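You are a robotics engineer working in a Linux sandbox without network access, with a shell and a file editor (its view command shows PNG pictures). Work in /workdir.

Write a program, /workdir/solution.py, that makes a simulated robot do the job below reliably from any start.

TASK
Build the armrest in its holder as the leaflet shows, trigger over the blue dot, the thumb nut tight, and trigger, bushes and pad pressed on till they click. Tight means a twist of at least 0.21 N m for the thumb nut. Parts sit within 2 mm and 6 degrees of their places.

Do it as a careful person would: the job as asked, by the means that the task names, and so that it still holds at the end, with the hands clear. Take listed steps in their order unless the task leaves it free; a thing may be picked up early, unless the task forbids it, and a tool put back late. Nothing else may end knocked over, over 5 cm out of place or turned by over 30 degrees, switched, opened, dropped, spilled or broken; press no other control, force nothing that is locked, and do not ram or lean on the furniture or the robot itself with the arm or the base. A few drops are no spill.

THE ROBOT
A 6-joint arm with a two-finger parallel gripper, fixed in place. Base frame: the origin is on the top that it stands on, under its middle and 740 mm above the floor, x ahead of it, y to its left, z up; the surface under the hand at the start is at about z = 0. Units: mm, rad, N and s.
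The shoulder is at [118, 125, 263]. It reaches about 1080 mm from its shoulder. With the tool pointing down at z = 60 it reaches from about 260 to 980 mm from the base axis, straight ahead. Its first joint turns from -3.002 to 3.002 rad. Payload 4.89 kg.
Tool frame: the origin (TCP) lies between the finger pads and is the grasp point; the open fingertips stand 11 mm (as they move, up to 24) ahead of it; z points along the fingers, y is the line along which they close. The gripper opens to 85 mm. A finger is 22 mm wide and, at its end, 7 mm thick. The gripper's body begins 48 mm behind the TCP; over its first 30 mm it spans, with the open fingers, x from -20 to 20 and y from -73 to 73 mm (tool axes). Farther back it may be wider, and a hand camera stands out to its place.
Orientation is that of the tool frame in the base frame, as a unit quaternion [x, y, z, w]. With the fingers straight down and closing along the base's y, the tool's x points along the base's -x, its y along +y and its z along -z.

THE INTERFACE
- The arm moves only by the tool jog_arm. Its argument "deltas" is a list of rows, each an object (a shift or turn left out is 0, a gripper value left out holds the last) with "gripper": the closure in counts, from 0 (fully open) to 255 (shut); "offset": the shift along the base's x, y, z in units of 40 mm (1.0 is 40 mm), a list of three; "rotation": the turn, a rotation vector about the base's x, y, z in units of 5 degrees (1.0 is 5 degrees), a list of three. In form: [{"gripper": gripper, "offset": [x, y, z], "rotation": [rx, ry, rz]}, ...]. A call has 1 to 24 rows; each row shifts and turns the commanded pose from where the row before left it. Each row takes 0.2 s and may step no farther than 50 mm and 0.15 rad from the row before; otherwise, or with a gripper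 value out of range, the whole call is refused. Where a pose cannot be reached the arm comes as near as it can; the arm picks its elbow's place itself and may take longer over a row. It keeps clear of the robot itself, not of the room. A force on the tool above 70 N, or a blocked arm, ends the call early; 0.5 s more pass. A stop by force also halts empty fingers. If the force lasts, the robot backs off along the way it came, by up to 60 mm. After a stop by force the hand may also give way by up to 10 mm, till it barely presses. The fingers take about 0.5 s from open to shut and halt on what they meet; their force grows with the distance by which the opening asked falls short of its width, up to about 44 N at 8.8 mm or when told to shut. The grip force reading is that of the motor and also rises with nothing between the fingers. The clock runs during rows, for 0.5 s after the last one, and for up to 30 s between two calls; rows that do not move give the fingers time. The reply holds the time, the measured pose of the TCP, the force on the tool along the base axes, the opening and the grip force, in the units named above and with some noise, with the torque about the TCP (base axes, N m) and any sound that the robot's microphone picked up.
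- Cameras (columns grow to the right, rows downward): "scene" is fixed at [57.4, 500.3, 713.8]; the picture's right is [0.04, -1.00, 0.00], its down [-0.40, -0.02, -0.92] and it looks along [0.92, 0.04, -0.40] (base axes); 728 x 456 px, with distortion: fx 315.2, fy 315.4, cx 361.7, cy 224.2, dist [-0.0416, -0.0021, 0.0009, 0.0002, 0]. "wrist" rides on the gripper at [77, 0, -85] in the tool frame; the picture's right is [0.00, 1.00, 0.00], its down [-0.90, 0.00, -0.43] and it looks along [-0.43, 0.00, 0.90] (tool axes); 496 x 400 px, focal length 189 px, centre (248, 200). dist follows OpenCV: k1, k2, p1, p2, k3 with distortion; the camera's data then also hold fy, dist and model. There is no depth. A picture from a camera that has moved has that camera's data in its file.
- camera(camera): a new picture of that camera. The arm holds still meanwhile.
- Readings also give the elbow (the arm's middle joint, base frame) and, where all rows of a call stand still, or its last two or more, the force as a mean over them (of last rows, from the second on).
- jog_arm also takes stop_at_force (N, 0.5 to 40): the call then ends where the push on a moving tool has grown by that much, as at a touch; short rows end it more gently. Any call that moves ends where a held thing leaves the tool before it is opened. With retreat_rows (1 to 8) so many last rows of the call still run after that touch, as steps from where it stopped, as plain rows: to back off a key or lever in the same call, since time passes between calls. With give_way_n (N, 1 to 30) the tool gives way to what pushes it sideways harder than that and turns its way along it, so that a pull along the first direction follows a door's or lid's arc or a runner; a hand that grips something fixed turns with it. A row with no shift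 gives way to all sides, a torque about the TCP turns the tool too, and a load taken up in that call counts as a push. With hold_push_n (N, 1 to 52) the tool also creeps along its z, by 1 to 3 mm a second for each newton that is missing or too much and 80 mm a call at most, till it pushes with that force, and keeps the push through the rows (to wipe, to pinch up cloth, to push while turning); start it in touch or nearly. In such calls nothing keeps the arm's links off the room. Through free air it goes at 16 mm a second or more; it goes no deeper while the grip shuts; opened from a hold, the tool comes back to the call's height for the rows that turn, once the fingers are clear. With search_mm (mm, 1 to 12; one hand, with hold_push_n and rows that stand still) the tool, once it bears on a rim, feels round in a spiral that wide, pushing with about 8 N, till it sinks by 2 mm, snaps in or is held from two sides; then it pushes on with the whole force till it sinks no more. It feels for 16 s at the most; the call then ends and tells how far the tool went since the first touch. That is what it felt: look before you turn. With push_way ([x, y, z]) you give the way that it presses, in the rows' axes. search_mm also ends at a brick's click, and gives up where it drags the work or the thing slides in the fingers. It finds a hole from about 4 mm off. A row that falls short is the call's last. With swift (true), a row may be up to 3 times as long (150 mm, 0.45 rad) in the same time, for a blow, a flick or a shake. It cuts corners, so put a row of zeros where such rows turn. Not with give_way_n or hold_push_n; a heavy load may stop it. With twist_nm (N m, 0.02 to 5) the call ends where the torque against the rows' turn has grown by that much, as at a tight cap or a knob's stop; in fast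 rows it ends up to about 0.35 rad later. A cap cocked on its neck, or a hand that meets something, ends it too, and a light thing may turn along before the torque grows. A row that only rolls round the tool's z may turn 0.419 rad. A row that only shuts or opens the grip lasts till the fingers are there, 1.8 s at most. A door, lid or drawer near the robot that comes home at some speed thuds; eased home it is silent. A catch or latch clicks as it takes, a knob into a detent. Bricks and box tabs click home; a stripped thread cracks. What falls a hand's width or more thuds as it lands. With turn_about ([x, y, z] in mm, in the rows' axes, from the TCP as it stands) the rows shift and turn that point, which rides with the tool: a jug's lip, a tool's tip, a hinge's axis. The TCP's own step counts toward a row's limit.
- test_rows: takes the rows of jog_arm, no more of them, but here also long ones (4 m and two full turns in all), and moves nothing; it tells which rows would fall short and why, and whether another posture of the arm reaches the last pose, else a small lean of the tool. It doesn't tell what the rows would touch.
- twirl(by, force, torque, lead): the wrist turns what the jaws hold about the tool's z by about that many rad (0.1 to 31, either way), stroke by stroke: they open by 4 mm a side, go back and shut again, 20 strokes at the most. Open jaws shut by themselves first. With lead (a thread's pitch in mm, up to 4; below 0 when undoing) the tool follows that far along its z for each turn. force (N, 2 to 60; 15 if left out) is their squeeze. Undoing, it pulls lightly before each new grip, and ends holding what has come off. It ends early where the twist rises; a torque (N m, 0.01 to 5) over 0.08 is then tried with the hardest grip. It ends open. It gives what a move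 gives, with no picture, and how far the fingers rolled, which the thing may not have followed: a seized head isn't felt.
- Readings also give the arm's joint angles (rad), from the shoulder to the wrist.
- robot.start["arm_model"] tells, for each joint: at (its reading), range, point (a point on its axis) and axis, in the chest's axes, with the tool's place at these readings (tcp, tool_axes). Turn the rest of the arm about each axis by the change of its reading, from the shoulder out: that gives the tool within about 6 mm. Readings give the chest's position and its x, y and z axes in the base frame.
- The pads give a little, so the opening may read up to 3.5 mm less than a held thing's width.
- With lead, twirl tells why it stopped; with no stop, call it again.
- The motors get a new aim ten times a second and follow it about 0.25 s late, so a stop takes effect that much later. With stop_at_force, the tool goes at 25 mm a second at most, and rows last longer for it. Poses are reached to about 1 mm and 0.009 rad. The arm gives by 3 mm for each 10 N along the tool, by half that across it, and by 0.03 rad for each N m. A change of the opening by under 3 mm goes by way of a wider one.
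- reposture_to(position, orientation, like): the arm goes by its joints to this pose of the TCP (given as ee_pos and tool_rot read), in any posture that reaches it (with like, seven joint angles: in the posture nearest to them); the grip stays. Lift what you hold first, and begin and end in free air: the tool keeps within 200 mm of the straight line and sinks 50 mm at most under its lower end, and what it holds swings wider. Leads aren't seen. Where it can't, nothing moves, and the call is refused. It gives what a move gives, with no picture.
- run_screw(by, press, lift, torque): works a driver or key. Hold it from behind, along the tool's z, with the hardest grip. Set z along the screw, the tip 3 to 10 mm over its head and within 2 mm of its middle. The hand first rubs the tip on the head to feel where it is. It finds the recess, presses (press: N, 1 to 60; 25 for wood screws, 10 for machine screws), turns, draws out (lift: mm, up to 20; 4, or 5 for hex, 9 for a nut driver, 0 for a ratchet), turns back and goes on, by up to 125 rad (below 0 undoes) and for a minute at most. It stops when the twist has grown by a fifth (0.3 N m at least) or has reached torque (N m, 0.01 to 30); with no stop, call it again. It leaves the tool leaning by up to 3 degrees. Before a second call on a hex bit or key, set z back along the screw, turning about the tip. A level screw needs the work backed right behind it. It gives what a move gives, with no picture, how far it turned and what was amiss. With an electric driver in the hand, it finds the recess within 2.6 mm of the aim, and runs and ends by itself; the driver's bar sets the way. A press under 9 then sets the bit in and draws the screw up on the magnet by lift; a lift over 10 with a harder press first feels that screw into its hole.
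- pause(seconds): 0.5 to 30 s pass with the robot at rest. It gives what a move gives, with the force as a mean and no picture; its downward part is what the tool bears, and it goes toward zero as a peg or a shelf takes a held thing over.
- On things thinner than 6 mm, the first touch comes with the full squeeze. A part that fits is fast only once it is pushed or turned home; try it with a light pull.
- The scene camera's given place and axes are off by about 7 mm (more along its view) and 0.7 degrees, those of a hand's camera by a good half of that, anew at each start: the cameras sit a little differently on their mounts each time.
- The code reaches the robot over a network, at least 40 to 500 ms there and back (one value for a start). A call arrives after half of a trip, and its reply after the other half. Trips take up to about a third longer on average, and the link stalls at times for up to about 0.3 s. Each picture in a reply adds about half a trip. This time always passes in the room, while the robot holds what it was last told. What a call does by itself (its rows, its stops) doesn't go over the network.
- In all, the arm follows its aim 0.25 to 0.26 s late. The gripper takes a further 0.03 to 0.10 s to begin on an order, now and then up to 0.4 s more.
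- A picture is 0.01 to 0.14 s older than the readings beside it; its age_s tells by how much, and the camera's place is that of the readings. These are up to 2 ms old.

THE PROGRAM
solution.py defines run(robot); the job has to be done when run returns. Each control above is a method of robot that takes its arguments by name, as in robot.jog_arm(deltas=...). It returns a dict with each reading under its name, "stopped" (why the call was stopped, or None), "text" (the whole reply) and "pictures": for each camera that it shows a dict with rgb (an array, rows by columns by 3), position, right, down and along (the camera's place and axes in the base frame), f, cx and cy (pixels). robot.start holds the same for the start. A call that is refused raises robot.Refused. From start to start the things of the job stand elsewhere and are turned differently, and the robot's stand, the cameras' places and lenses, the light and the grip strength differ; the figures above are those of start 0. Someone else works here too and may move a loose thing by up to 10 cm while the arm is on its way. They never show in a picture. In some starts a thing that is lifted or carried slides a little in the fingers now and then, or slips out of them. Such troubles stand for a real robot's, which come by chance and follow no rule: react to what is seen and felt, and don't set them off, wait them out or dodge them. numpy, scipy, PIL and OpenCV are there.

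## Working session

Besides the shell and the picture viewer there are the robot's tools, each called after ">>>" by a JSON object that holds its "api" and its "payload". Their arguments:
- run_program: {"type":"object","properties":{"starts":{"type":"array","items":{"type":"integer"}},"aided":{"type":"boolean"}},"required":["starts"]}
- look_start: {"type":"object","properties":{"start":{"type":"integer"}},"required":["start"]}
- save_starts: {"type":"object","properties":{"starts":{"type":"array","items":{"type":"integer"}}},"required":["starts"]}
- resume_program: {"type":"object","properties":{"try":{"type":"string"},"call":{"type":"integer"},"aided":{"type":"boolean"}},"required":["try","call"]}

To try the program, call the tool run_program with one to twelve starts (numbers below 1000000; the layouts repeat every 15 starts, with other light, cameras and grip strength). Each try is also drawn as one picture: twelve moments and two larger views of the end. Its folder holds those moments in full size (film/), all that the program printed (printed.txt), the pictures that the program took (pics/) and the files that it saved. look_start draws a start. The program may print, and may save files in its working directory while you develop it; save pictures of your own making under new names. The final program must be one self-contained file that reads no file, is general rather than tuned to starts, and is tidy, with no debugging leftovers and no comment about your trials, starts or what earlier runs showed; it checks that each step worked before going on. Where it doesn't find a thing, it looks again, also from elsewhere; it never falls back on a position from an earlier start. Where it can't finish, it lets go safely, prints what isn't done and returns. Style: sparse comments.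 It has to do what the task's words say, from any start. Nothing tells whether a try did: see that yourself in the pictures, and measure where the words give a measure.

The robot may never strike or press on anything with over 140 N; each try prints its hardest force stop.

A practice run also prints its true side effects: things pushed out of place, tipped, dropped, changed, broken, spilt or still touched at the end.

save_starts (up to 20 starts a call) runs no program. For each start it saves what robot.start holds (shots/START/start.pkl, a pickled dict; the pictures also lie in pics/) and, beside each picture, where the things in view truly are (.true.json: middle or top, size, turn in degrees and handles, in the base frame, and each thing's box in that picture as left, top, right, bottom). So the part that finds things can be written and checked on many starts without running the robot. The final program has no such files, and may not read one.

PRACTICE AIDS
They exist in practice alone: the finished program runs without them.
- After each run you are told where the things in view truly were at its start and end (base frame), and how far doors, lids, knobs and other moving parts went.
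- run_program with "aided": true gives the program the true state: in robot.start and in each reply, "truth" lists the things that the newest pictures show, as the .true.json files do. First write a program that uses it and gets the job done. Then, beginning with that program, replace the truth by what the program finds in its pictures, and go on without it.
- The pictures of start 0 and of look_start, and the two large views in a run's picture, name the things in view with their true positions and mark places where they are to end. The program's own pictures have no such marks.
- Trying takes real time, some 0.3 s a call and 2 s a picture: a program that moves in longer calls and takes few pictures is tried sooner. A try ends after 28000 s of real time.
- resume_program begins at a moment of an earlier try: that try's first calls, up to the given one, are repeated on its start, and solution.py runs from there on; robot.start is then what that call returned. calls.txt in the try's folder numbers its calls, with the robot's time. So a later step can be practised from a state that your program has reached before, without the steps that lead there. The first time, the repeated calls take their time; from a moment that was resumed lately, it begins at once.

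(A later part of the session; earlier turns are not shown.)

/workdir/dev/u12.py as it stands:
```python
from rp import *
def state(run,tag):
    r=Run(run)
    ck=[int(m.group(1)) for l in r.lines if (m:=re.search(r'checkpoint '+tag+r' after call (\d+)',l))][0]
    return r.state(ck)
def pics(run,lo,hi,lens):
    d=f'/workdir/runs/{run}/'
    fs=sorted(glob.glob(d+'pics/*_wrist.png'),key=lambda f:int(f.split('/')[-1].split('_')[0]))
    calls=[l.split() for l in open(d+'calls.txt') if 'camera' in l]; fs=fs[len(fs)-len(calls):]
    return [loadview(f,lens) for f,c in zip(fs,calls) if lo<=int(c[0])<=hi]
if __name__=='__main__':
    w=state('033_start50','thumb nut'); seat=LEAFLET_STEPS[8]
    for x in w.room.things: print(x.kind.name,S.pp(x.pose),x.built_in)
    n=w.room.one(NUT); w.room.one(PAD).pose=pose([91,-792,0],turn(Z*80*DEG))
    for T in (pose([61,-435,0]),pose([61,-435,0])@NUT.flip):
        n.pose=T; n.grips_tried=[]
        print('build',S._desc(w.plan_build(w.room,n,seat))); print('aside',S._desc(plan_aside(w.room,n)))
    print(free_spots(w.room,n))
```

```bash
cd /workdir; cat src/h_worker.py
```

```text
# ---------------------------------------------------------------- looking and handling

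TALLEST_PART = 135.0
SURVEY_ORDER = [LEAFLET, CARTON, TIN, PAD, SLEEVE, HOLDER, PLATE, COLUMN,
                RING, BUSH, BUSH, NUT, TRIGGER, PLUNGER, PLUNGER, WASHER]


class Worker:
    def __init__(self, robot):
        self.robot, self.arm = robot, Arm(robot)
        self.room, self.lens = Room(), Lens()
        self.load = self.plan = self.gripped = None
        self.lost_at, self.touched = {}, False

    def go(self, goal):
        path = plan_path(self.room, self.arm.tool, goal, self.arm.width, self.load)
        if path is None:
            raise Setback("there is no clear way for the arm")
        if not self.arm.run(self.arm.rows_through(path)):
            self.check_grip()
            raise Setback("the arm was stopped on its way: " + self.arm.stopped)
        self.check_grip()

    def rise(self, height):
        q = raised(self.arm.tool, height)
        if self.arm.place[2] < height and q is not None:
            self.go(arm_chain(q)[0])

    def look(self):
        return View(self.arm.picture(), self.lens, self.arm.width)

    def look_from(self, tools):
        views = []
        for tool in tools:
            try:
                self.go(tool)
            except Setback:
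                if self.arm.stopped:
                    self.arm.relax()
                continue
            views.append(self.look())
            self.watch(views[-1:], STRAYS)
        return views

    def look_around(self, target, distance, count, earlier=()):
        """Adds pictures of a point to the earlier ones till there are so many."""
        if self.arm.counts:
            self.open_wide()
        views = list(earlier)
        for _ in range(2):
            rays = [unit(view.eye - target) for view in views]
            views += self.look_from(plan_views(self.room, self.arm.tool, target, distance, count - len(views),
                                               self.arm.width, rays))
            if len(views) == count:
                break
            distance += 60
        if len(views) < 2:
            raise Setback("there is no room to look")
        return views

    def open_wide(self):
        for back in (0, 20, 45):
            tool = backed(self.arm.tool, back)
            if self.room.hand_gap(tool[None], WIDE)[0] > 6:
                self.arm.counts = 0
                self.arm.move(tool, step=20)
                return

    def tour(self, points, height, farthest, count, inset=-50.0):
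        room = self.room
        return self.look_from(plan_survey(room, self.arm.tool, points, height, farthest, count, self.arm.width, inset))

    def overview(self):
        """Finds the table and the walls from high up."""
        arm, room, first = self.arm, self.room, self.robot.start["pictures"]
        views = [View(first["wrist"], self.lens, arm.width), View(first["scene"], Lens(), None)]
        room.table, room.unknown_below = Table(views), 270.0
        spots = room.table.grid(40.0)
        awkward = np.abs(norm(spots - SHOULDER * X) - 560) + 2 * np.maximum(0, 280 - room.table.inset(spots))
        arm.shift(Z * max(0, 330 - arm.place[2]))
        arm.shift(spots[awkward.argmin()] + 400 * Z - arm.place)
        views.append(self.look())
        room.table = Table(views)
        room.walls = room.table.walls(views)
        high = views[2:] + self.tour(room.table.grid(50.0), 580, 1300, 4, inset=110.0)
        room.table = Table(high if len(high) > 2 else views)
        room.walls = room.table.walls(high if len(high) > 2 else views)
        return high

    def clutter(self, views):
        """The places on the table that no picture shows to be bare."""
        room = self.room
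        spots = room.table.grid(20.0)
        spots = spots[(room.table.inset(spots) > 70) & (norm(spots) < 1200)]
        seen = [seen_at(view, ndimage.binary_erosion(view.green, np.ones((7, 7))), spots) for view in views]
        spots = spots[~np.any([green & shown for green, shown in seen], 0)]
        for thing in room.things + [room.stand]:
            spots = spots[thing.distance(spots + Z * (70 if thing is room.stand else 1)) > 15]
        return spots

    def survey(self):
        """Finds all that stands on the table, and learns how the hand camera really sits."""
        room, doubtful = self.room, []

        def enter(finder, kind):
            thing, merit = finder.search(kind)
            if merit > LIKELY:
                room.things.append(thing)
                finder.explain(thing)
                if merit < SURE and kind in PARTS:
                    doubtful.append(thing)

        views = self.overview()
        enter(Finder(views, room), LEAFLET)
        room.unknown_below = TALLEST_PART
        views += self.tour(self.clutter(views), 265, 560, 11)
        for kind in BOARDS:
            enter(Finder(views, room), kind)
            fit(room.loose(BOARDS), views, (10, 6, 4, 3, 2, 2), LEVEL, room.things, self.lens)
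        room.things = room.loose(BOARDS)
        finder = Finder(views, room)
        for kind in SURVEY_ORDER:
            enter(finder, kind)
        holder = room.one(HOLDER) or self.seek(HOLDER)
        room.unknown_below = 0.0
        close = self.look_around(holder.middle, 190, 4)
        fit([holder] + room.loose(BOARDS), views + close, (5, 3, 2, 2), LEVEL, room.things, self.lens)
        self.watch(close, PARTS)
        for thing in room.loose():
            if thing in doubtful or holder.distance(thing.corners, 70.0).min() < 60:
                if not self.recognise(thing) and thing in doubtful:
                    room.things.remove(thing)
        return close

    def watch(self, views, kinds, skip=None):
        """Keeps the places of loose things up to date with what new pictures show of them."""
        room = self.room
        for thing in room.loose(kinds):
            near = [view for view in views if norm(view.eye - thing.middle) < min(650, 25 * thing.shape.radius)]
            found, total = edge_tally(thing, near, room.things)
            if thing is skip or total < 25 or found > 0.55 * total:
                continue
            first = thing.pose
            if len(near) > 1 and thing.kind in PARTS:
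                fit_lying(thing, near, reaches_for(thing, near), room.things)
            else:
                fit([thing], near, (8, 5, 3, 2), LEVEL, room.things)
            if edge_support(thing, near, room.things) > max(0.4, found / total + 0.05):
                continue
            thing.pose = first
            if found < 0.2 * total:
                moved, merit = Finder(near, room, [thing]).search(thing.kind, thing.middle, 130, 3)
                if merit > SURE + 0.1:
                    thing.pose = moved.pose

    def look_at(self, thing, count=2, earlier=()):
        return self.look_around(thing.middle, 115 + 0.6 * thing.shape.radius, count, earlier)

    def recognise(self, thing):
        """Fits a thing to close pictures, however it lies there, and returns them if it is in them.
        Two pictures may deceive, so more are taken if the fit is weak or the thing seems to lean."""
        kind, first, views = thing.kind, thing.pose, []
        for count in (2, 4):
            views = self.look_at(thing, count, views)
            self.watch(views, PARTS, thing)
            finder = Finder(views, self.room, [thing])
            found = [finder.judge(kind, thing.pose), finder.search(kind, thing.middle, 15 + 0.3 * kind.shape.radius, 4)]
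            if max(merit for _, merit in found) < SURE + 0.1:
                found.append(finder.search(kind, thing.middle, 140))
            best, merit = max(found, key=lambda entry: entry[1])
            if merit < LIKELY:
                break
            thing.pose = best.pose @ kind.flip if kind in TWO_FACED and best.up @ first[:3, 2] < -0.5 else best.pose
            if merit > SURE + 0.1 and min(abs(abs(thing.up[2]) - abs(rest[2, 2])) for rest in kind.rests) < 0.003:
                break
        if merit < SURE:
            thing.pose = first
        return views if merit >= SURE else []

    def study(self, thing):
        """Takes close pictures of a loose part to learn its exact pose, and returns them."""
        for _ in range(3):
            last = thing.middle
            views = self.recognise(thing)
            if not views:
                self.lose(thing, last)
                break
            if norm(thing.middle - last) < 30 or len(views) > 2 and norm(thing.middle - views[-1].eye) < 170:
                return views
        raise Setback(f"the {thing.kind.name} is not where it was")

    def lose(self, thing, place):
        self.room.things.remove(thing)
        self.lost_at[thing.kind] = place * [1, 1, 0]

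    def seek(self, kind):
        """Looks for a thing where it was last, then round there, on the armrest, and all over the table."""
        room, place = self.room, self.lost_at.get(kind)
        floor = min(TALLEST_PART, 25 + 2 * kind.shape.radius)
        spots = room.table.grid(40.0)
        rounds = [lambda: self.tour(spots[norm(spots) < 1200], 265, 560, 14)]
        if place is not None:
            rounds[:0] = [lambda: self.look_around(place, floor + 190, 3),
                          lambda: self.tour(spots[norm(spots - place) < 300], 265, 560, 6)]
        if any(thing.built_in for thing in room.things):
            top = room.one(HOLDER).pose[:3, 3] + Z * max(thing.corners[:, 2].max() for thing in room.things
                                                         if thing.built_in)
            near = place is not None and norm((top - place)[:2]) < 120
            rounds.insert(0 if near else -1, lambda: self.look_around(top - 15 * Z, floor + 150, 3))
        for look in rounds:
            self.rise(floor + 90)
            room.unknown_below = floor
            try:
                views = look()
            except Setback:
                continue
            finally:
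                room.unknown_below = 0.0
            thing = self.pick_out(kind, Finder(views, room))
            if thing:
                self.lost_at.pop(kind, None)
                return thing
        raise Setback(f"the {kind.name} is not to be found")

    def pick_out(self, kind, finder):
        """Takes a closer look at what seems to be a thing of this kind, and enters it if it is one."""
        for _ in range(3):
            thing, merit = finder.search(kind)
            if merit < LIKELY:
                break
            self.room.things.append(thing)
            with contextlib.suppress(Setback):
                if self.recognise(thing):
                    return thing
            self.room.things.remove(thing)
            finder.explain(thing)
        return None

    def take(self, thing, plan, views):
        """Grips a part, after a last look at it."""
        arm, room, grip = self.arm, self.room, plan.grip
        thing.pose = plan.start
        thing.grips_tried.append(grip)
        self.go(backed(thing.pose @ grip.pose, 35))
        arm.open_to(plan.opening)
        view = self.look()
        found, total = edge_tally(thing, [view], room.things)
        if total > 25 and found < 0.15 * total:
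            raise Setback(f"the {thing.kind.name} has moved")
        fit([thing], views + [view], (2.5, 2), stiffness([2, 2, 0.1], [0.1, 0.1, 2]), room.things)
        tool = thing.pose @ grip.pose
        arm.move(backed(tool, 30), rest=1)
        arm.move(backed(tool, 2), step=5, stop_at_force=6)
        if norm(arm.place - tool[:3, 3]) > 4.5:
            arm.move(backed(tool, 35), step=12)
            raise Setback(f"the fingers met something on the way to the {thing.kind.name}")
        arm.settle(tool)
        if np.ptp(thing.corners[:, 2]) < 5 and room.hand_gap(tool[None], grip.width, [thing])[0] < 1.5:
            arm.open_to(grip.width + 6)
            arm.rest(4, hold_push_n=4)
        held = grip.squared(inverse(arm.tool) @ thing.pose)
        arm.open_to(0)
        arm.rest(2)
        if not -4.5 < arm.width - grip.width < 2.5 + 0.02 * grip.width:
            arm.open_to(plan.opening)
            arm.move(backed(tool, 35), step=12)
            raise Setback(f"the fingers missed the {thing.kind.name}")
        self.load, self.plan, self.gripped, self.touched = (thing, held), plan, held, False

    def comes_free(self, height):
        """Lifts the held part, but puts it back if it is fast on the armrest, whose weight then tells."""
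        arm, thing, start = self.arm, self.load[0], self.arm.tool
        on_armrest = thing.middle[2] > 100
        lifted = arm.shift(height * Z, step=8, stop_at_force=20)
        self.check_grip()
        if not on_armrest or lifted and arm.rest(4) and -arm.force[2] < WEIGHTS.get(thing.kind, 0.3) + 1:
            return True
        arm.move(start, step=4, stop_at_force=10)
        self.check_grip()
        return False

    def lift(self):
        if not self.comes_free(25.0):
            self.let_go()
            raise Setback("a part is stuck in the wrong place")
        self.draw_in()

    def draw_in(self):
        """Brings a far part low and straight toward the base, where it stays within reach should it fall."""
        arm, outward = self.arm, (self.load[0].middle - SHOULDER) * [1, 1, 0]
        lengths = np.arange(norm(outward) - 780, 70, -50)
        for length, height, veer in itertools.product(lengths, (0, 25, 60), (0, -25, 25)):
            top, step = shifted(arm.tool, height * Z), turn(Z * veer * DEG) @ unit(outward) * -length
            way = np.array([shifted(top, t * step) for t in np.linspace(0, 1, 20)])
            if self.room.gap(way, arm.width, self.load, 8.0).min() > 6:
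                arm.run(arm.rows_through([top, way[-1]], step=30))
                return self.check_grip()

    def check_grip(self):
        if self.load:
            thing, held = self.load
            thing.pose = self.arm.tool @ held
            if "left the tool" in (self.arm.stopped or "") or self.arm.width < 0.5 * self.plan.grip.width:
                self.load = None
                self.lose(thing, thing.middle)
                raise Setback(f"the {thing.kind.name} slipped out of the fingers")

    def check_load(self):
        """Sees how the part now sits between the fingers. It may have slid down or swung the way
        that its weight pulls; if it has touched something, it may have swung either way or been pushed up."""
        self.check_grip()
        (thing, held), view = self.load, self.look()
        closing = view.tool[:3, 1]
        across = unit(np.cross(closing, Z))
        axes = np.column_stack([across, closing, np.cross(across, closing)])
        first, found, grip = view.tool @ held, [], self.plan.grip
        levers = [np.cross(thing.shape.middle - grip.point, -T[2, :3]) @ grip.pose[:3, 1] * (thing.kind in WEIGHTS)
                  for T in (self.plan.start, first)]
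        swings = [side * angle for side in (-1, 1) for angle in (5, 12, 22, 35, 50)
                  if self.touched or max(side * lever for lever in levers) > 8]

        def attempt(start, slide=0, swing=0):
            thing.pose = shifted(turned(start, closing * swing * DEG, apply(start, grip.point)), -Z * slide)
            shifts = [2 if swing else 0.3, 0.1, 3 if slide or swing else 0.3]
            fit([thing], [view], (4, 3, 2), stiffness(shifts, [0.2, 5 if swing else 1, 0.3], axes), self.room.things)
            doubt = 0.06 * bool(found) + 0.003 * abs(slide) + 0.002 * abs(swing)
            found.append((edge_support(thing, [view], self.room.things) - doubt, thing.pose))

        attempt(first)
        attempt(view.tool @ self.gripped)
        for slide in [3, 7, 11, 16] + [-4] * (self.touched and thing.kind is not PAD):
            attempt(first, slide)
        if max(merit for merit, _ in found) < 0.36:
            for slide, swing in itertools.product((0, 6, 13), swings):
                attempt(first, slide, swing)
        thing.pose = max(found, key=lambda entry: entry[0])[1]
        if norm(thing.corners - apply(first, thing.shape.corners)).max() < 2.2:
            thing.pose = found[0][1]
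        self.load = thing, inverse(view.tool) @ thing.pose
        return view

    def holds_at(self, goal):
        """Whether the held part is close to a pose, whatever its height."""
        thing = self.load[0]
        off = norm((thing.corners - apply(goal, thing.shape.corners))[:, :2]).max()
        return off < 8 and norm(turn_of(thing.pose[:3, :3] @ goal[:3, :3].T)) < 7 * DEG

    def carry(self, goal):
        """Brings the held part to a pose, and returns a picture of it there."""
        for _ in range(3):
            self.go(goal @ inverse(self.load[1]))
            view = self.check_load()
            if self.holds_at(goal):
                return view
        raise Setback(f"the {self.load[0].kind.name} does not stay put in the fingers")

    def let_go(self):
        arm, (thing, held) = self.arm, self.load
        arm.relax()
        thing.pose, self.load = arm.tool @ held, None
        arm.open_to(self.plan.release)
        if topples(self.plan.grip, thing.pose):
            arm.open_to(WIDE)
            arm.move(backed(arm.tool, 1.3 * thing.shape.radius), step=12, rest=3)
        else:
            arm.move(backed(arm.tool, 35), step=12)

    def put_down(self, goal):
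        self.carry(shifted(goal, HOVER * Z))
        self.arm.move(shifted(goal, 12 * Z) @ inverse(self.load[1]), rest=1)
        self.arm.shift(-15 * Z, step=3, stop_at_force=4)
        self.check_grip()
        thing = self.load[0]
        self.let_go()
        if thing.kind in SLABS and thing.up[2] > 0.2:
            thing.pose = tipped_over(thing)
        thing.moves += 1
        thing.grips_tried.clear()

    def set_aside(self, thing, views=None, depth=0):
        """Puts a part down in the open, or works toward that; tells whether anything could be done."""
        views = views or self.study(thing)
        plan = plan_aside(self.room, thing)
        if plan is None:
            return (self.clear_way(thing, thing.middle, lambda room: plan_aside(room, thing), depth)
                    or self.push(thing, plan_drag(self.room, thing))
                    or self.clear_way(thing, thing.middle, lambda room: plan_drag(room, thing), depth)
                    or self.push(thing, plan_sweep(self.room, thing)))
        self.take(thing, plan, views)
        self.lift()
        self.put_down(plan.goal)
        return True

    def push(self, thing, ends):
        """Moves a part with the shut fingers, which go between these two poses."""
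        arm = self.arm
        if ends:
            arm.open_to(0)
            self.go(shifted(ends[0], 20 * Z))
            arm.move(ends[0], step=3, stop_at_force=2)
            arm.move(ends[1], step=5, stop_at_force=25 if thing.kind in WEIGHTS else 8)
            thing.pose = shifted(thing.pose, 0.5 * (arm.place - ends[0][:3, 3]) * [1, 1, 0])
            thing.grips_tried.clear()
            arm.relax()
            arm.shift(45 * Z, step=12, stop_at_force=8)
            self.study(thing)
        return bool(ends)

    def clear_way(self, thing, place, planner, depth=0):
        """Sets aside the part near this place without which there would be a plan, if there is one."""
        near = [other for other in self.room.loose() if other is not thing and other.distance(place[None], 200.0) < 130]
        near.sort(key=lambda other: other.distance(place[None], 200.0)[0])
        for gone in [[other] for other in near] + [near] if near and depth < 2 else []:
            if planner(self.room.changed(without=gone)):
                return self.set_aside(gone[0], depth=depth + 1)
        return False
```

```bash
cd /workdir; cat src/g_grips.py; cat dev/u14.py
```

```text
# ---------------------------------------------------------------- planning grips

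class Grip:
    """A way to hold a part. The fingers lean from straight down about their closing line, reach past the
    point by depth and may stand aside of it. An exact grip is good enough to build the part in."""

    def __init__(self, kind, point, closing, width, lean, depth, aside, cost, exact):
        approach = turn(closing * lean * DEG) @ (np.cross(closing, X) if closing[2] else -Z)
        axes = np.column_stack([np.cross(closing, approach), closing, approach])
        self.pose = pose(point + approach * (depth - fingertip(width)) + aside * axes[:, 0], axes)
        self.kind, self.point, self.width, self.cost, self.exact = kind, np.array(point), width, cost, exact

    def clears(self, width, distances):
        centres, radii, _ = hand_balls(width)
        points = spread(np.array([backed(self.pose, distance) for distance in distances]), centres)
        return (self.kind.shape.distance(points.reshape(-1, 3)).reshape(points.shape[:2]) - radii).min() > 0.3

    def openings(self):
        """The openings with which the hand gets round the part itself, each with a cost."""
        options = [(min(WIDE, self.width + spare), cost) for spare, cost in [(18, 0), (11, 0.5), (6, 2)]]
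        fits = self.clears(self.width + 2, [0])
        return [(width, cost) for width, cost in options if fits and self.clears(width, [0, 10, 22, 35])]

    def likeness(self, other):
        """A cost for being like a grip that has failed."""
        return (self.width == other.width) * (0.5 + (self.point == other.point).all()) + (self is other)

    def squared(self, held):
        """The part's pose in the tool frame once the fingers have centred it."""
        point = apply(held, self.point)
        return shifted(turned(held, turn_of(turn_between(held[:3, :3] @ self.pose[:3, 1], Y)), point), -Y * point[1])


def grips_for(kind):
    """Points, depths and side steps come as {value: cost}."""

    def family(closing, width, points, depths, asides=None, limit=105, exact=-1, cost=0.0, least=0):
        leans = [lean for lean in range(-limit, limit + 1, 15) if abs(lean) >= least and lean > -180]
        options = itertools.product(points.items(), depths.items(), (asides or {0: 0}).items(), leans,
                                    (1, -1) if kind.symmetry == 1 else (1,))
        return [Grip(kind, [x, 0, z], side * closing, width, lean, depth, aside, cost + c1 + c2 + c3,
                     abs(lean) <= exact and abs(x) < 30 and not (aside and kind is NUT))
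                for ((x, z), c1), (depth, c2), (aside, c3), lean, side in options]

    def along(xs, z, step):
        return {(x, z): abs(x) / step for x in xs}

    edge = {0: 0, -5.5: 1, 5.5: 1}
    if kind is COLUMN:
        return [grip for closing, width, cost in [(Y, 21, 0), (X, 46, 0.2)] for grip in
                family(closing, width, {(0, 105): 0}, {15: 0, 6: 1.5}, None, 90, 60, cost)
                + family(closing, width, {(0, 85): 1, (0, 60): 1}, {6: 0, 2: 1}, None, 90, 60, cost)]
    if kind is SLEEVE:
        grips = family(Y, 44, along([-28, 0, 25, 50], 80, 40), {10: 0, 3: 1.5}, None, 180, 45)
        for closing, width in [(Y, 35), (X, 59)]:
            grips += family(closing, width, {(0, 25): 1, (0, 45): 0}, {8: 0, 0: 1}, None, 180, cost=3)
        for a in range(0, 180, 15):
            grips += family(turn(Z * a * DEG) @ Y, 8, {(0, 102): 0}, {6: 0}, None, 90, cost=4)
        return grips
    if kind is TRIGGER:
        return (family(Y, 24, {(0, 39): 0}, {3.5: 0, 1: 1.5}, edge, 180, 15)
                + family(X, 18, {(0, 39): 0}, {3.5: 0, 1: 1.5}, edge, 180, 15, 0.3)
                + family(Y, 16, {(0, 18): 0}, {3: 0, 0: 1}, edge, 180, cost=2)
                + family(X, 12, {(0, 18): 0}, {3: 0, 0: 1}, edge, 180, cost=2))
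    if kind is PLUNGER:
        corner = {-7.5: 1.5, 7.5: 1.5}
        return (family(Y, 12, {(0, 8): 0}, {3.5: 0, 1.5: 1.5}, {0: 0, -4: 0.7, 4: 0.7, **corner}, 105, 105)
                + family(Y, 12, {(0, 4): 0}, {3.5: 0, 1: 1.5}, {0: 0, **corner}, 180, least=120)
                + family(Y, 12, {(0, 10.5): 1.5}, {3.5: 0}, corner, 30, least=30))
    if kind is RING:
        return family(Y, 36, {(0, 2): 0}, {9: 0, 3.5: 1, 1.2: 2.5, -1: 4}, edge, 45, 30)
    if kind is WASHER:
        return family(Y, 24, {(0, 1.25): 0}, {7: 0, 3: 1, 0.7: 2.5, -1.5: 4}, edge, 45, 30)
    if kind is NUT:
        return family(Y, 28, {(0, 6): 0}, {3.5: 0, 1: 1, -1.5: 2.5}, edge, 180, 0)
    if kind is BUSH:
        return family(Y, 30, {(0, 8): 0}, {4: 0, 1: 1, -2: 2.5}, edge, 180, 15)
    if kind is PLATE:
        points = along([0, -15, 15, -35, 35, -55, 55], 3.5, 40)
        grips = family(Y, 44, points, {2.5: 0, -0.5: 1.5, -3.5: 3}, None, 180, 30)
        for skew, width, depth in [(0, 44, 6), (-29, 42, 7), (29, 42, 7)]:
            closing = turn(X * skew * DEG) @ Y
            grips += family(closing, width, points, {depth: 0}, None, 180, cost=skew ** 2 / 900, least=105)
        return grips + family(Z, 7, along([0, -20, 20], 3.5, 40), {-4: 0, -10: 1}, None, 180, cost=2)
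    points = along([0, -25, 25, -50, 50, -75, 75], 14, 40)
    return (family(Y, 56, points, {9: 0, 3: 1, -3: 2.5}, None, 180, 15)
            + family(Z, 29, along([0, -40, 40], 14.5, 40), {0: 0, -10: 1}, None, 180, cost=2))


GRIPS = {kind: grips_for(kind) for kind in PARTS}
WEIGHTS = {COLUMN: 2.1, SLEEVE: 1.7, PLATE: 3.0, PAD: 1.5}
HEADINGS = range(0, 360, 20)


def discomfort(tools):
    """A cost for tool poses that lean or are near the ends of the arm's range; infinite beyond them."""
    q, lean = joints_for(tools), np.arccos(np.clip(-tools[..., 2, 2], -1, 1)) / (30 * DEG)
    cost = 3 * np.maximum(0, 0.45 - q[..., 2]) + np.maximum(0, np.abs(q[..., 5]) - 2.2) + 0.15 * np.abs(q[..., 5])
    return np.where(allowed(q), cost + lean + 0.3 * lean ** 2, np.inf)


def over_table(grips, poses):
    """For each pose of a part and each grip: whether the hand stays above the table."""
    ups, which = np.unique(np.round(poses[:, 2], 3), axis=0, return_inverse=True)
    lowest = []
    for grip, spare in itertools.product(grips, (0, 6)):
        centres, radii, _ = hand_balls(grip.width + spare)
        lowest.append((ups[:, :3] @ apply(grip.pose, centres).T - radii - 3 * (radii > 10)).min(1) + ups[:, 3])
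    return np.minimum(lowest[::2], lowest[1::2]).T[which.ravel()] > 0.3


def reach_costs(kind, grips, poses, rise=25.0):
    """For each pose of a part and each grip: the discomfort, and a cost for the weight's leverage."""
    costs, (i, k) = np.full((len(poses), len(grips)), np.inf), np.nonzero(over_table(grips, poses))
    tools = poses[i] @ np.array([grip.pose for grip in grips])[k]
    levers = (poses[i, :3, :3] @ (kind.shape.middle - np.array([grip.point for grip in grips]))[k, :, None])[..., 0]
    costs[i, k] = (np.maximum.reduce([discomfort(t) for t in (tools, shifted(tools, rise * Z), backed(tools, 35))])
                   + WEIGHTS.get(kind, 0.2) * np.abs(np.sum(np.cross(levers, Z) * tools[:, :3, 1], -1)) / 40)
    return costs


def topples(grip, poses):
    """Whether a flat part that is let go in these poses tips over toward the hand."""
    return (poses[..., 2, 2] > 0.2) & (poses[..., 2, 2] < 0.95) & (grip.kind in SLABS and grip.pose[2, 2] > 0.1)


def crowding_costs(room, thing, grip, poses, costs, rise):
    """Adds a cost for what stands round the hand at each pose of the part; gives the opening to use too."""
    tools, total, opening = poses @ grip.pose, np.full(len(poses), np.inf), np.zeros(len(poses))
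    live = np.flatnonzero(np.isfinite(costs))
    for lift in (0, rise / 3, rise):
        if len(live):
            live = live[room.hand_gap(shifted(tools[live], lift * Z), grip.width, [thing], 2.0) > 0.3]
    for share in (0.6, 1.3):
        some = live[topples(grip, poses[live])]
        if len(some):
            gaps = room.hand_gap(backed(tools[some], share * thing.shape.radius), WIDE, [thing], 6.0)
            live = np.setdiff1d(live, some[gaps < 5])
    for width, extra in grip.openings if len(live) else []:
        some = live[total[live] > costs[live] + extra + 0.5]
        for back in (0, 10, 22, 35):
            if len(some):
                some = some[room.hand_gap(backed(tools[some], back), width, [thing], 2.0) > 0.3]
        if len(some):
            cost = costs[some] + extra + 0.7 * (5 - room.hand_gap(shifted(tools[some], 5 * Z), width, [thing], 5.0))
            cost += 0.2 * (8 - room.hand_gap(shifted(tools[some], 45 * Z), width, [thing], 8.0).clip(0))
            better = cost < total[some]
            total[some[better]], opening[some[better]] = cost[better], width
    return total, opening


Plan = collections.namedtuple("Plan", "cost grip start opening goal release")


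def plan_move(room, thing, grips, goals, extra=0.0, rise=25.0):
    """The best way to take a part and bring it down at one of the goals, each with an extra cost; or None."""
    kind, T, goals = thing.kind, thing.pose, np.array(goals)
    if kind.symmetry == 0:
        T = T @ pose(R=turn(Z * np.arctan2(T[2, 1], T[2, 0])))
    starts = T @ kind.twins
    taking = reach_costs(kind, grips, starts)
    taking += [grip.cost + sum(map(grip.likeness, thing.grips_tried)) for grip in grips]
    giving = reach_costs(kind, grips, goals, rise) + np.reshape(extra, (-1, 1))
    bounds, best = taking.min(0) + giving.min(0), None
    for k in np.argsort(bounds):
        if not bounds[k] < (best.cost - 0.5 if best else np.inf):
            break
        take, openings = crowding_costs(room, thing, grips[k], starts, taking[:, k], 25.0)
        if take.min() + giving[:, k].min() < (best.cost if best else np.inf):
            give, releases = crowding_costs(room, thing, grips[k], goals, giving[:, k], rise)
            rolls = [np.nan_to_num(joints_for(poses @ grips[k].pose)[:, 5]) for poses in (starts, goals)]
            total = take[:, None] + give + 0.1 * np.abs(rolls[0][:, None] - rolls[1])
            i, j = np.unravel_index(total.argmin(), total.shape)
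            if total[i, j] < (best.cost if best else np.inf):
                best = Plan(total[i, j], grips[k], starts[i], openings[i], goals[j], releases[j])
    return best


def out_of_reach(room, spots):
    """Whether the hand cannot point straight down at each spot, or just beside it, even on a bare table."""
    around = np.concatenate([spots + step for step in at_height(circle(30, count=4), 40)])
    tools = np.tile(np.eye(4), (len(around), 1, 1))
    tools[:, :3, :3], tools[:, :3, 3] = spin(2, np.arctan2(around[:, 1], around[:, 0])) @ DOWN, around
    return (room.changed(without=room.things).hand_gap(tools, WIDE, within=2.0) < 0).reshape(4, -1).any(0)


def free_spots(room, thing, count=2):
    """Places on the table that are easy to reach and have room for a part and the hand round it.
    For a part that has been moved often, chance has a say."""
    spots = room.table.grid(30.0)
    clear = np.min([other.distance(spots + Z * z, 250.0) - 50 * (other.kind in (HOLDER, LEAFLET))
                    for other in room.things + [room.stand] if other is not thing for z in (8, 80)], 0)
    radius = thing.shape.radius
    cost = (((norm(spots) - 620) / 120) ** 2 + norm(spots - thing.middle) / 400 + np.maximum(0, radius + 15 - clear)
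            + np.maximum(0, 120 + 0.3 * radius - clear) / 8 + np.maximum(0, radius + 70 - room.table.inset(spots)) / 8)
    cost += max(0, thing.moves - 4) * np.random.default_rng().random(len(spots))
    best = np.argsort(cost)[:300]
    spots, cost, found = spots[best], cost[best] + 12 * out_of_reach(room, spots[best]), []
    for _ in range(count):
        found.append(spots[cost.argmin()])
        cost[norm(spots - found[-1]) < 150] = np.inf
    return found


def stances_of(kind):
    """The ways in which a part can lie, with each of its like sides down."""
    twins = kind.twins[::1 if kind.symmetry else 6]
    return list({tuple(np.round(T[2, :3], 2)): T for rest in kind.rests for T in rest @ twins}.values())


def resting_goals(room, thing, rests):
    """Poses in the open, with a cost for a drop and for a heading that is far from the holder's."""
    goals = np.array([shifted(pose(R=turn(Z * yaw * DEG)) @ rest, spot + Z * lift) for lift in (0.5, 3.0)
                      for spot in free_spots(room, thing) for rest in rests for yaw in HEADINGS])
    askew = 1 - np.cos(thing.kind.symmetry * angle_between(goals[:, :3, 0], room.one(HOLDER).pose[:3, 0]))
    return goals, np.repeat([0.0, 1.5], len(goals) // 2) + 0.4 * askew


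def halfway_goals(room, thing):
    """Poses on the way to upright, each with the cost of the moves that must follow. A flat part
    may also be stood on an edge, from which it tips onto its underside."""
    kind, grips = thing.kind, GRIPS[thing.kind]
    twins, stances = kind.twins[::1 if kind.symmetry else 6], stances_of(kind)
    for tilt in [Y * 25, Y * 40, Y * 55, Y * 70, X * 30, X * 45] if kind in SLABS else []:
        tipped = pose(R=turn(tilt * DEG))
        stances += list(shifted(tipped, -Z * apply(tipped, kind.shape.corners)[:, 2].min()) @ twins)
    goals, extra = resting_goals(room, thing, stances)
    lying = shifted(goals[:len(goals) // 2], -0.5 * Z)
    up = np.abs(lying[:, 2, 2]) if kind.reversible else lying[:, 2, 2]
    onward = np.where(up > (0.2 if kind in SLABS else 0.99), np.arccos(up.clip(-1, 1)) / (15 * DEG), 50.0)
    giving = reach_costs(kind, grips, goals) + extra[:, None] + [g.cost if g.openings else np.inf for g in grips]
    takings = [reach_costs(kind, grips, lying @ twin) for twin in twins]
    for _ in range(2):
        finishing = 4 + (giving + np.tile(onward, 2)[:, None]).min(0)
        for k, (twin, taking) in itertools.product(np.argsort(finishing), zip(twins, takings)):
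            costs = taking[:, k] + finishing[k]
            costs[costs > onward - 1] = np.inf
            onward = np.minimum(onward, crowding_costs(room, thing, grips[k], lying @ twin, costs, 25.0)[0])
    by_heading = onward.reshape(-1, len(HEADINGS))
    onward = ndimage.convolve1d(by_heading, [0.1, 0.8, 0.1], mode="wrap").clip(by_heading).ravel()
    return goals, extra + np.tile(onward, 2) + np.random.default_rng().random(len(goals))


def tipped_over(thing):
    """The pose in which a flat part ends that stands on an edge."""
    corners = thing.corners
    return turned(thing.pose, turn_of(turn_between(thing.up, Z)), corners[corners[:, 2].argmin()])


def plan_aside(room, thing):
    """A way to put a part down in the open: upright if that can be done, or else on the way there."""
    grips = GRIPS[thing.kind]
    return (plan_move(room, thing, grips, *resting_goals(room, thing, thing.kind.rests[:1]))
            or plan_move(room, thing, grips, *halfway_goals(room, thing)))


def plan_drag(room, thing):
    """Two tool poses between which the shut fingers hook a far part's top edge and draw it nearer; or None."""
    outward, points = (thing.middle - SHOULDER) * [1, 1, 0], apply(thing.pose, thing.shape.points)
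    if norm(outward) < 900:
        return None
    found = []
    for share, veer in itertools.product((-0.75, -0.5, 0, 0.5, 0.75), range(-45, 46, 15)):
        spot = apply(thing.pose, thing.shape.middle + share * thing.shape.high[0] * X)
        out = turn(Z * veer * DEG) @ unit(outward)
        side, near = np.cross(Z, out), points[norm(points - spot) < 70]
        front = points[np.abs((points - spot) @ side) < 12]
        stroke = 0
        while stroke < 120 and room.gaps(near - out * (stroke + 30) + 14 * Z, 0.0, [thing]).min() > 0:
            stroke += 30
        for lean, roll, bite in itertools.product((25, 35, 45, 55), range(0, 360, 90), (9, 5)) if stroke else []:
            R = turn(-side * lean * DEG) @ np.column_stack([-out, side, -Z])
            edge = front[np.argmin(front @ R[:, 0])]
            place = edge - side * ((edge - spot) @ side) - R[:, 0] * (7.5 if roll % 180 else 11)
            tool = pose(place + R[:, 2] * (bite - fingertip(0)), R @ turn(Z * roll * DEG))
            cost = discomfort(tool) + abs(veer) / 40 - stroke / 30 - 2 * abs(share) - bite / 4
            found.append((cost, tool, -out * stroke))
    for cost, tool, stroke in sorted(found, key=lambda entry: entry[0])[:150]:
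        way = np.array([shifted(tool, t * stroke) for t in np.linspace(0, 1, 8)] + [shifted(tool, 20 * Z)])
        if np.isfinite(cost) and room.hand_gap(way, 0.0, [thing]).min() > 2 and room.hand_gap(way[-1:], 0.0)[0] > 2:
            return shifted(way[0], -4 * Z), way[-2]
    return None


def elbow_room(room, thing, shift):
    """A score for the room round and over a part, were it shifted so."""
    points, end = apply(thing.pose, SKINS[thing.kind]) + shift, thing.middle + shift
    beside = room.gaps(points[:, None] + at_height(circle(14, count=8), 3), 0.0, [thing]).min(0) > -1
    gaps = [other.distance(np.array([end, end + 100 * Z]), 100.0).min() for other in room.things
            if other is not thing and other.kind not in BOARDS]
    return 10 * beside.mean() + min(gaps + [100]) / 15 - max(0, norm(end[:2]) - 850) / 20


def sweeps(room, thing):
    """Ways to push a part toward more room, as (cost, where the fingertips start, stroke)."""
    points = apply(thing.pose, SKINS[thing.kind])
    low, high, spots = points[:, 2].min(), points[:, 2].max(), points - thing.middle
    foot, longest = min(20, high - low), thing.pose[:3, np.argmax(thing.shape.high - thing.shape.low)]
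    levels = {low + 0.25 * foot: 0.25, low + 0.6 * foot: 0.6, max(low + 1, high - 4.5): 1.5}
    least = np.clip(room.gaps(points + 3 * Z, 0.0, [thing]).min() - 1, -3.5, -1)
    for heading in range(0, 360, 15):
        (way, side, _), free = turn(Z * (np.arctan2(longest[1], longest[0]) + heading * DEG)).T, [0]
        while (free[-1] < 45 + 2 * thing.shape.radius and room.table.inset(thing.middle + way * free[-1]) > 100
               and room.gaps(points + way * (free[-1] + 15) + 3 * Z, 0.0, [thing]).min() > least):
            free.append(free[-1] + 15)
        worth, length = max((elbow_room(room, thing, way * d) + min(d, 45) / 15 - d / 100, d) for d in free)
        for share, (level, cost) in itertools.product((0, -0.7, 0.7), levels.items()) if length else []:
            half = (spots @ side).max()
            aside = share * (half if half > 28 else 9)
            front = spots[(np.abs(spots @ side - aside) < 8) & (points[:, 2] > level + 1)]
            if len(front):
                tip = thing.middle * [1, 1, 0] + side * aside + way * ((front @ way).min() - 14) + Z * level
                yield cost + abs(share) - worth, tip, way * (length + 6)


def plan_sweep(room, thing):
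    """Two tool poses between which the shut fingers push a hemmed-in part toward more room; or None."""
    leans = [np.zeros(3)] + [turn(Z * a * DEG) @ X * lean * DEG for a in range(0, 360, 45) for lean in (25, 50, 65)]
    found, rng = [], np.random.default_rng()
    for cost, tip, stroke in sweeps(room, thing):
        axes = [turn(lean) @ turn(Z * (np.arctan2(stroke[1], stroke[0]) + roll * DEG)) @ DOWN
                for lean, roll in itertools.product(leans, range(0, 360, 90))]
        starts = np.array([pose(tip + Z * norm(R[2, :2] * [11, 7.5]) - R[:, 2] * fingertip(0), R) for R in axes])
        costs = cost + discomfort(starts) + rng.random()
        found += [(costs[k], starts[k], stroke) for k in np.flatnonzero(room.hand_gap(starts, 0.0, (), 3.0) > 1.2)]
    for _, start, stroke in sorted(found, key=lambda entry: entry[0])[:600]:
        way = np.array([shifted(start, t * stroke) for t in np.linspace(0, 1, 2 + int(norm(stroke) / 10))])
        above = np.array([shifted(start, z * Z) for z in (10, 20)])
        if room.hand_gap(way, 0.0, [thing], 3.0).min() > 1.2 and room.hand_gap(above, 0.0, (), 3.0).min() > 1.2:
            return way[0], way[-1]
    return None
from u12 import *
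def case():
    w=state('033_start94','washer'); room=w.room; lens=Lens()
    V=pics('036_start124',3,45,lens)
    fit([room.one(HOLDER)]+room.loose(BOARDS),V,(10,8,6,4,3,2,2),LEVEL,room.things,lens)
    V=pics('036_start124',575,606,lens); V=[v for v in V if v.eye[2]>90][:8]
    ws=room.one(WASHER); t,m=Finder(V,room,[ws]).search(WASHER,np.array([782,-342,6.]),30); ws.pose=t.pose; ws.grips_tried=[]
    room.one(NUT).pose=pose([856,-390,0])
    return w,ws,m
if __name__=='__main__':
    w,ws,m=case(); room=w.room; print(ws.middle,ws.up,np.degrees(np.arccos(abs(ws.up[2]))),m, 'holder frame',apply(inverse(room.one(HOLDER).pose),ws.middle))
    for k in range(6):
        p=w.plan_build(room,ws,LEAFLET_STEPS[7]); a=p or plan_aside(room,ws); print('build' if p else 'aside',S._desc(a))
        if not a: break
        T=a.start@a.grip.pose; tip=apply(T,[0,0,fingertip(24)]); print('    tip in washer frame',apply(inverse(a.start),tip).round(1),'gap',room.hand_gap(T[None],24.,[ws]))
        ws.grips_tried.append(a.grip)
    for k in range(3):
        p=plan_sweep(room,ws); H=inverse(room.one(HOLDER).pose)
        print(p and [apply(H@x,[0,0,fingertip(0)]).round(1) for x in p], p and p[0][:3,2].round(2))
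```

```bash
cd /workdir; ls runs | tail -15; d=$(ls -d runs/036_start124*); ls $d; cat $d/printed.txt | head -40; cd dev; python3 u14.py
```

```text
034_start114
034_start115
035_start115
036_start116
036_start117
036_start118
036_start119
036_start120
036_start121
036_start122
036_start123
036_start124
036_start125
036_start126
036_start130
calls.txt
film
film.png
pics
printed.txt
solution.py
Setback: the swivel plate slipped out of the fingers.
Setback: the washer slipped out of the fingers.
Setback: the washer slipped out of the fingers.
Setback: the fingers missed the washer.
Setback: the fingers missed the washer.
Setback: the fingers missed the washer.
Setback: the fingers missed the washer.
Setback: the fingers missed the washer.
Setback: the fingers missed the washer.
Setback: the fingers missed the washer.
Setback: the fingers missed the washer.
Stopped: the fingers missed the washer. Not built in: washer, thumb nut, pad bush, pad bush, arm pad
[ 778.23211428 -340.43953605    5.80634326] [0.29207234 0.26240331 0.91969465] 23.118517256967635 0.9017833227028893 holder frame [-18.75470416  49.79692477   5.81833622]
build Plan(c5.4 w24 pt[0.0, 0.0, 1.25] tcp[0.0, 0.0, 26.5] lean23/0 open42.0/42.0 goal[757.74, -388.39, 154.99] up[-0.3, 0.1]+ yaw-45.4)
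    tip in washer frame [ 0.  -0.   2.7] gap [0.98647361]
build Plan(c8.0 w24 pt[0.0, 0.0, 1.25] tcp[-5.5, 0.0, 26.5] lean23/0 open42.0/42.0 goal[757.74, -388.39, 154.99] up[-0.3, 0.1]+ yaw-45.4)
    tip in washer frame [-5.5  0.   2.7] gap [0.66143339]
build Plan(c9.4 w24 pt[0.0, 0.0, 1.25] tcp[0.0, 0.0, 26.5] lean23/0 open42.0/42.0 goal[757.74, -388.39, 154.99] up[-0.3, 0.1]+ yaw-45.4)
    tip in washer frame [ 0.  -0.   2.7] gap [0.98647361]
build Plan(c11.2 w24 pt[0.0, 0.0, 1.25] tcp[5.5, 0.0, 26.5] lean23/0 open42.0/42.0 goal[757.74, -388.39, 154.99] up[-0.3, 0.1]+ yaw-45.4)
    tip in washer frame [5.5 0.  2.8] gap [1.29780889]
build Plan(c13.0 w24 pt[0.0, 0.0, 1.25] tcp[-0.7, 0.0, 24.9] lean38/15 open42.0/42.0 goal[757.74, -388.39, 157.99] up[-0.3, 0.1]+ yaw-45.4)
    tip in washer frame [5.5 0.  2. ] gap [1.35829698]
build Plan(c15.0 w24 pt[0.0, 0.0, 1.25] tcp[-5.5, 0.0, 26.5] lean23/0 open42.0/42.0 goal[757.74, -388.39, 154.99] up[-0.3, 0.1]+ yaw-45.4)
    tip in washer frame [-5.5  0.   2.7] gap [0.66143339]
[array([ 5.2, 41.1, 11.4]), array([-70.9,  68.8,  11.4])] [-0.3  -0.3  -0.91]
[array([ 7.4, 47. , 10.3]), array([-68.7,  74.7,  10.3])] [-0.3  -0.3  -0.91]
[array([ 7.4, 47. , 10.3]), array([-68.7,  74.7,  10.3])] [-0.3  -0.3  -0.91]
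```

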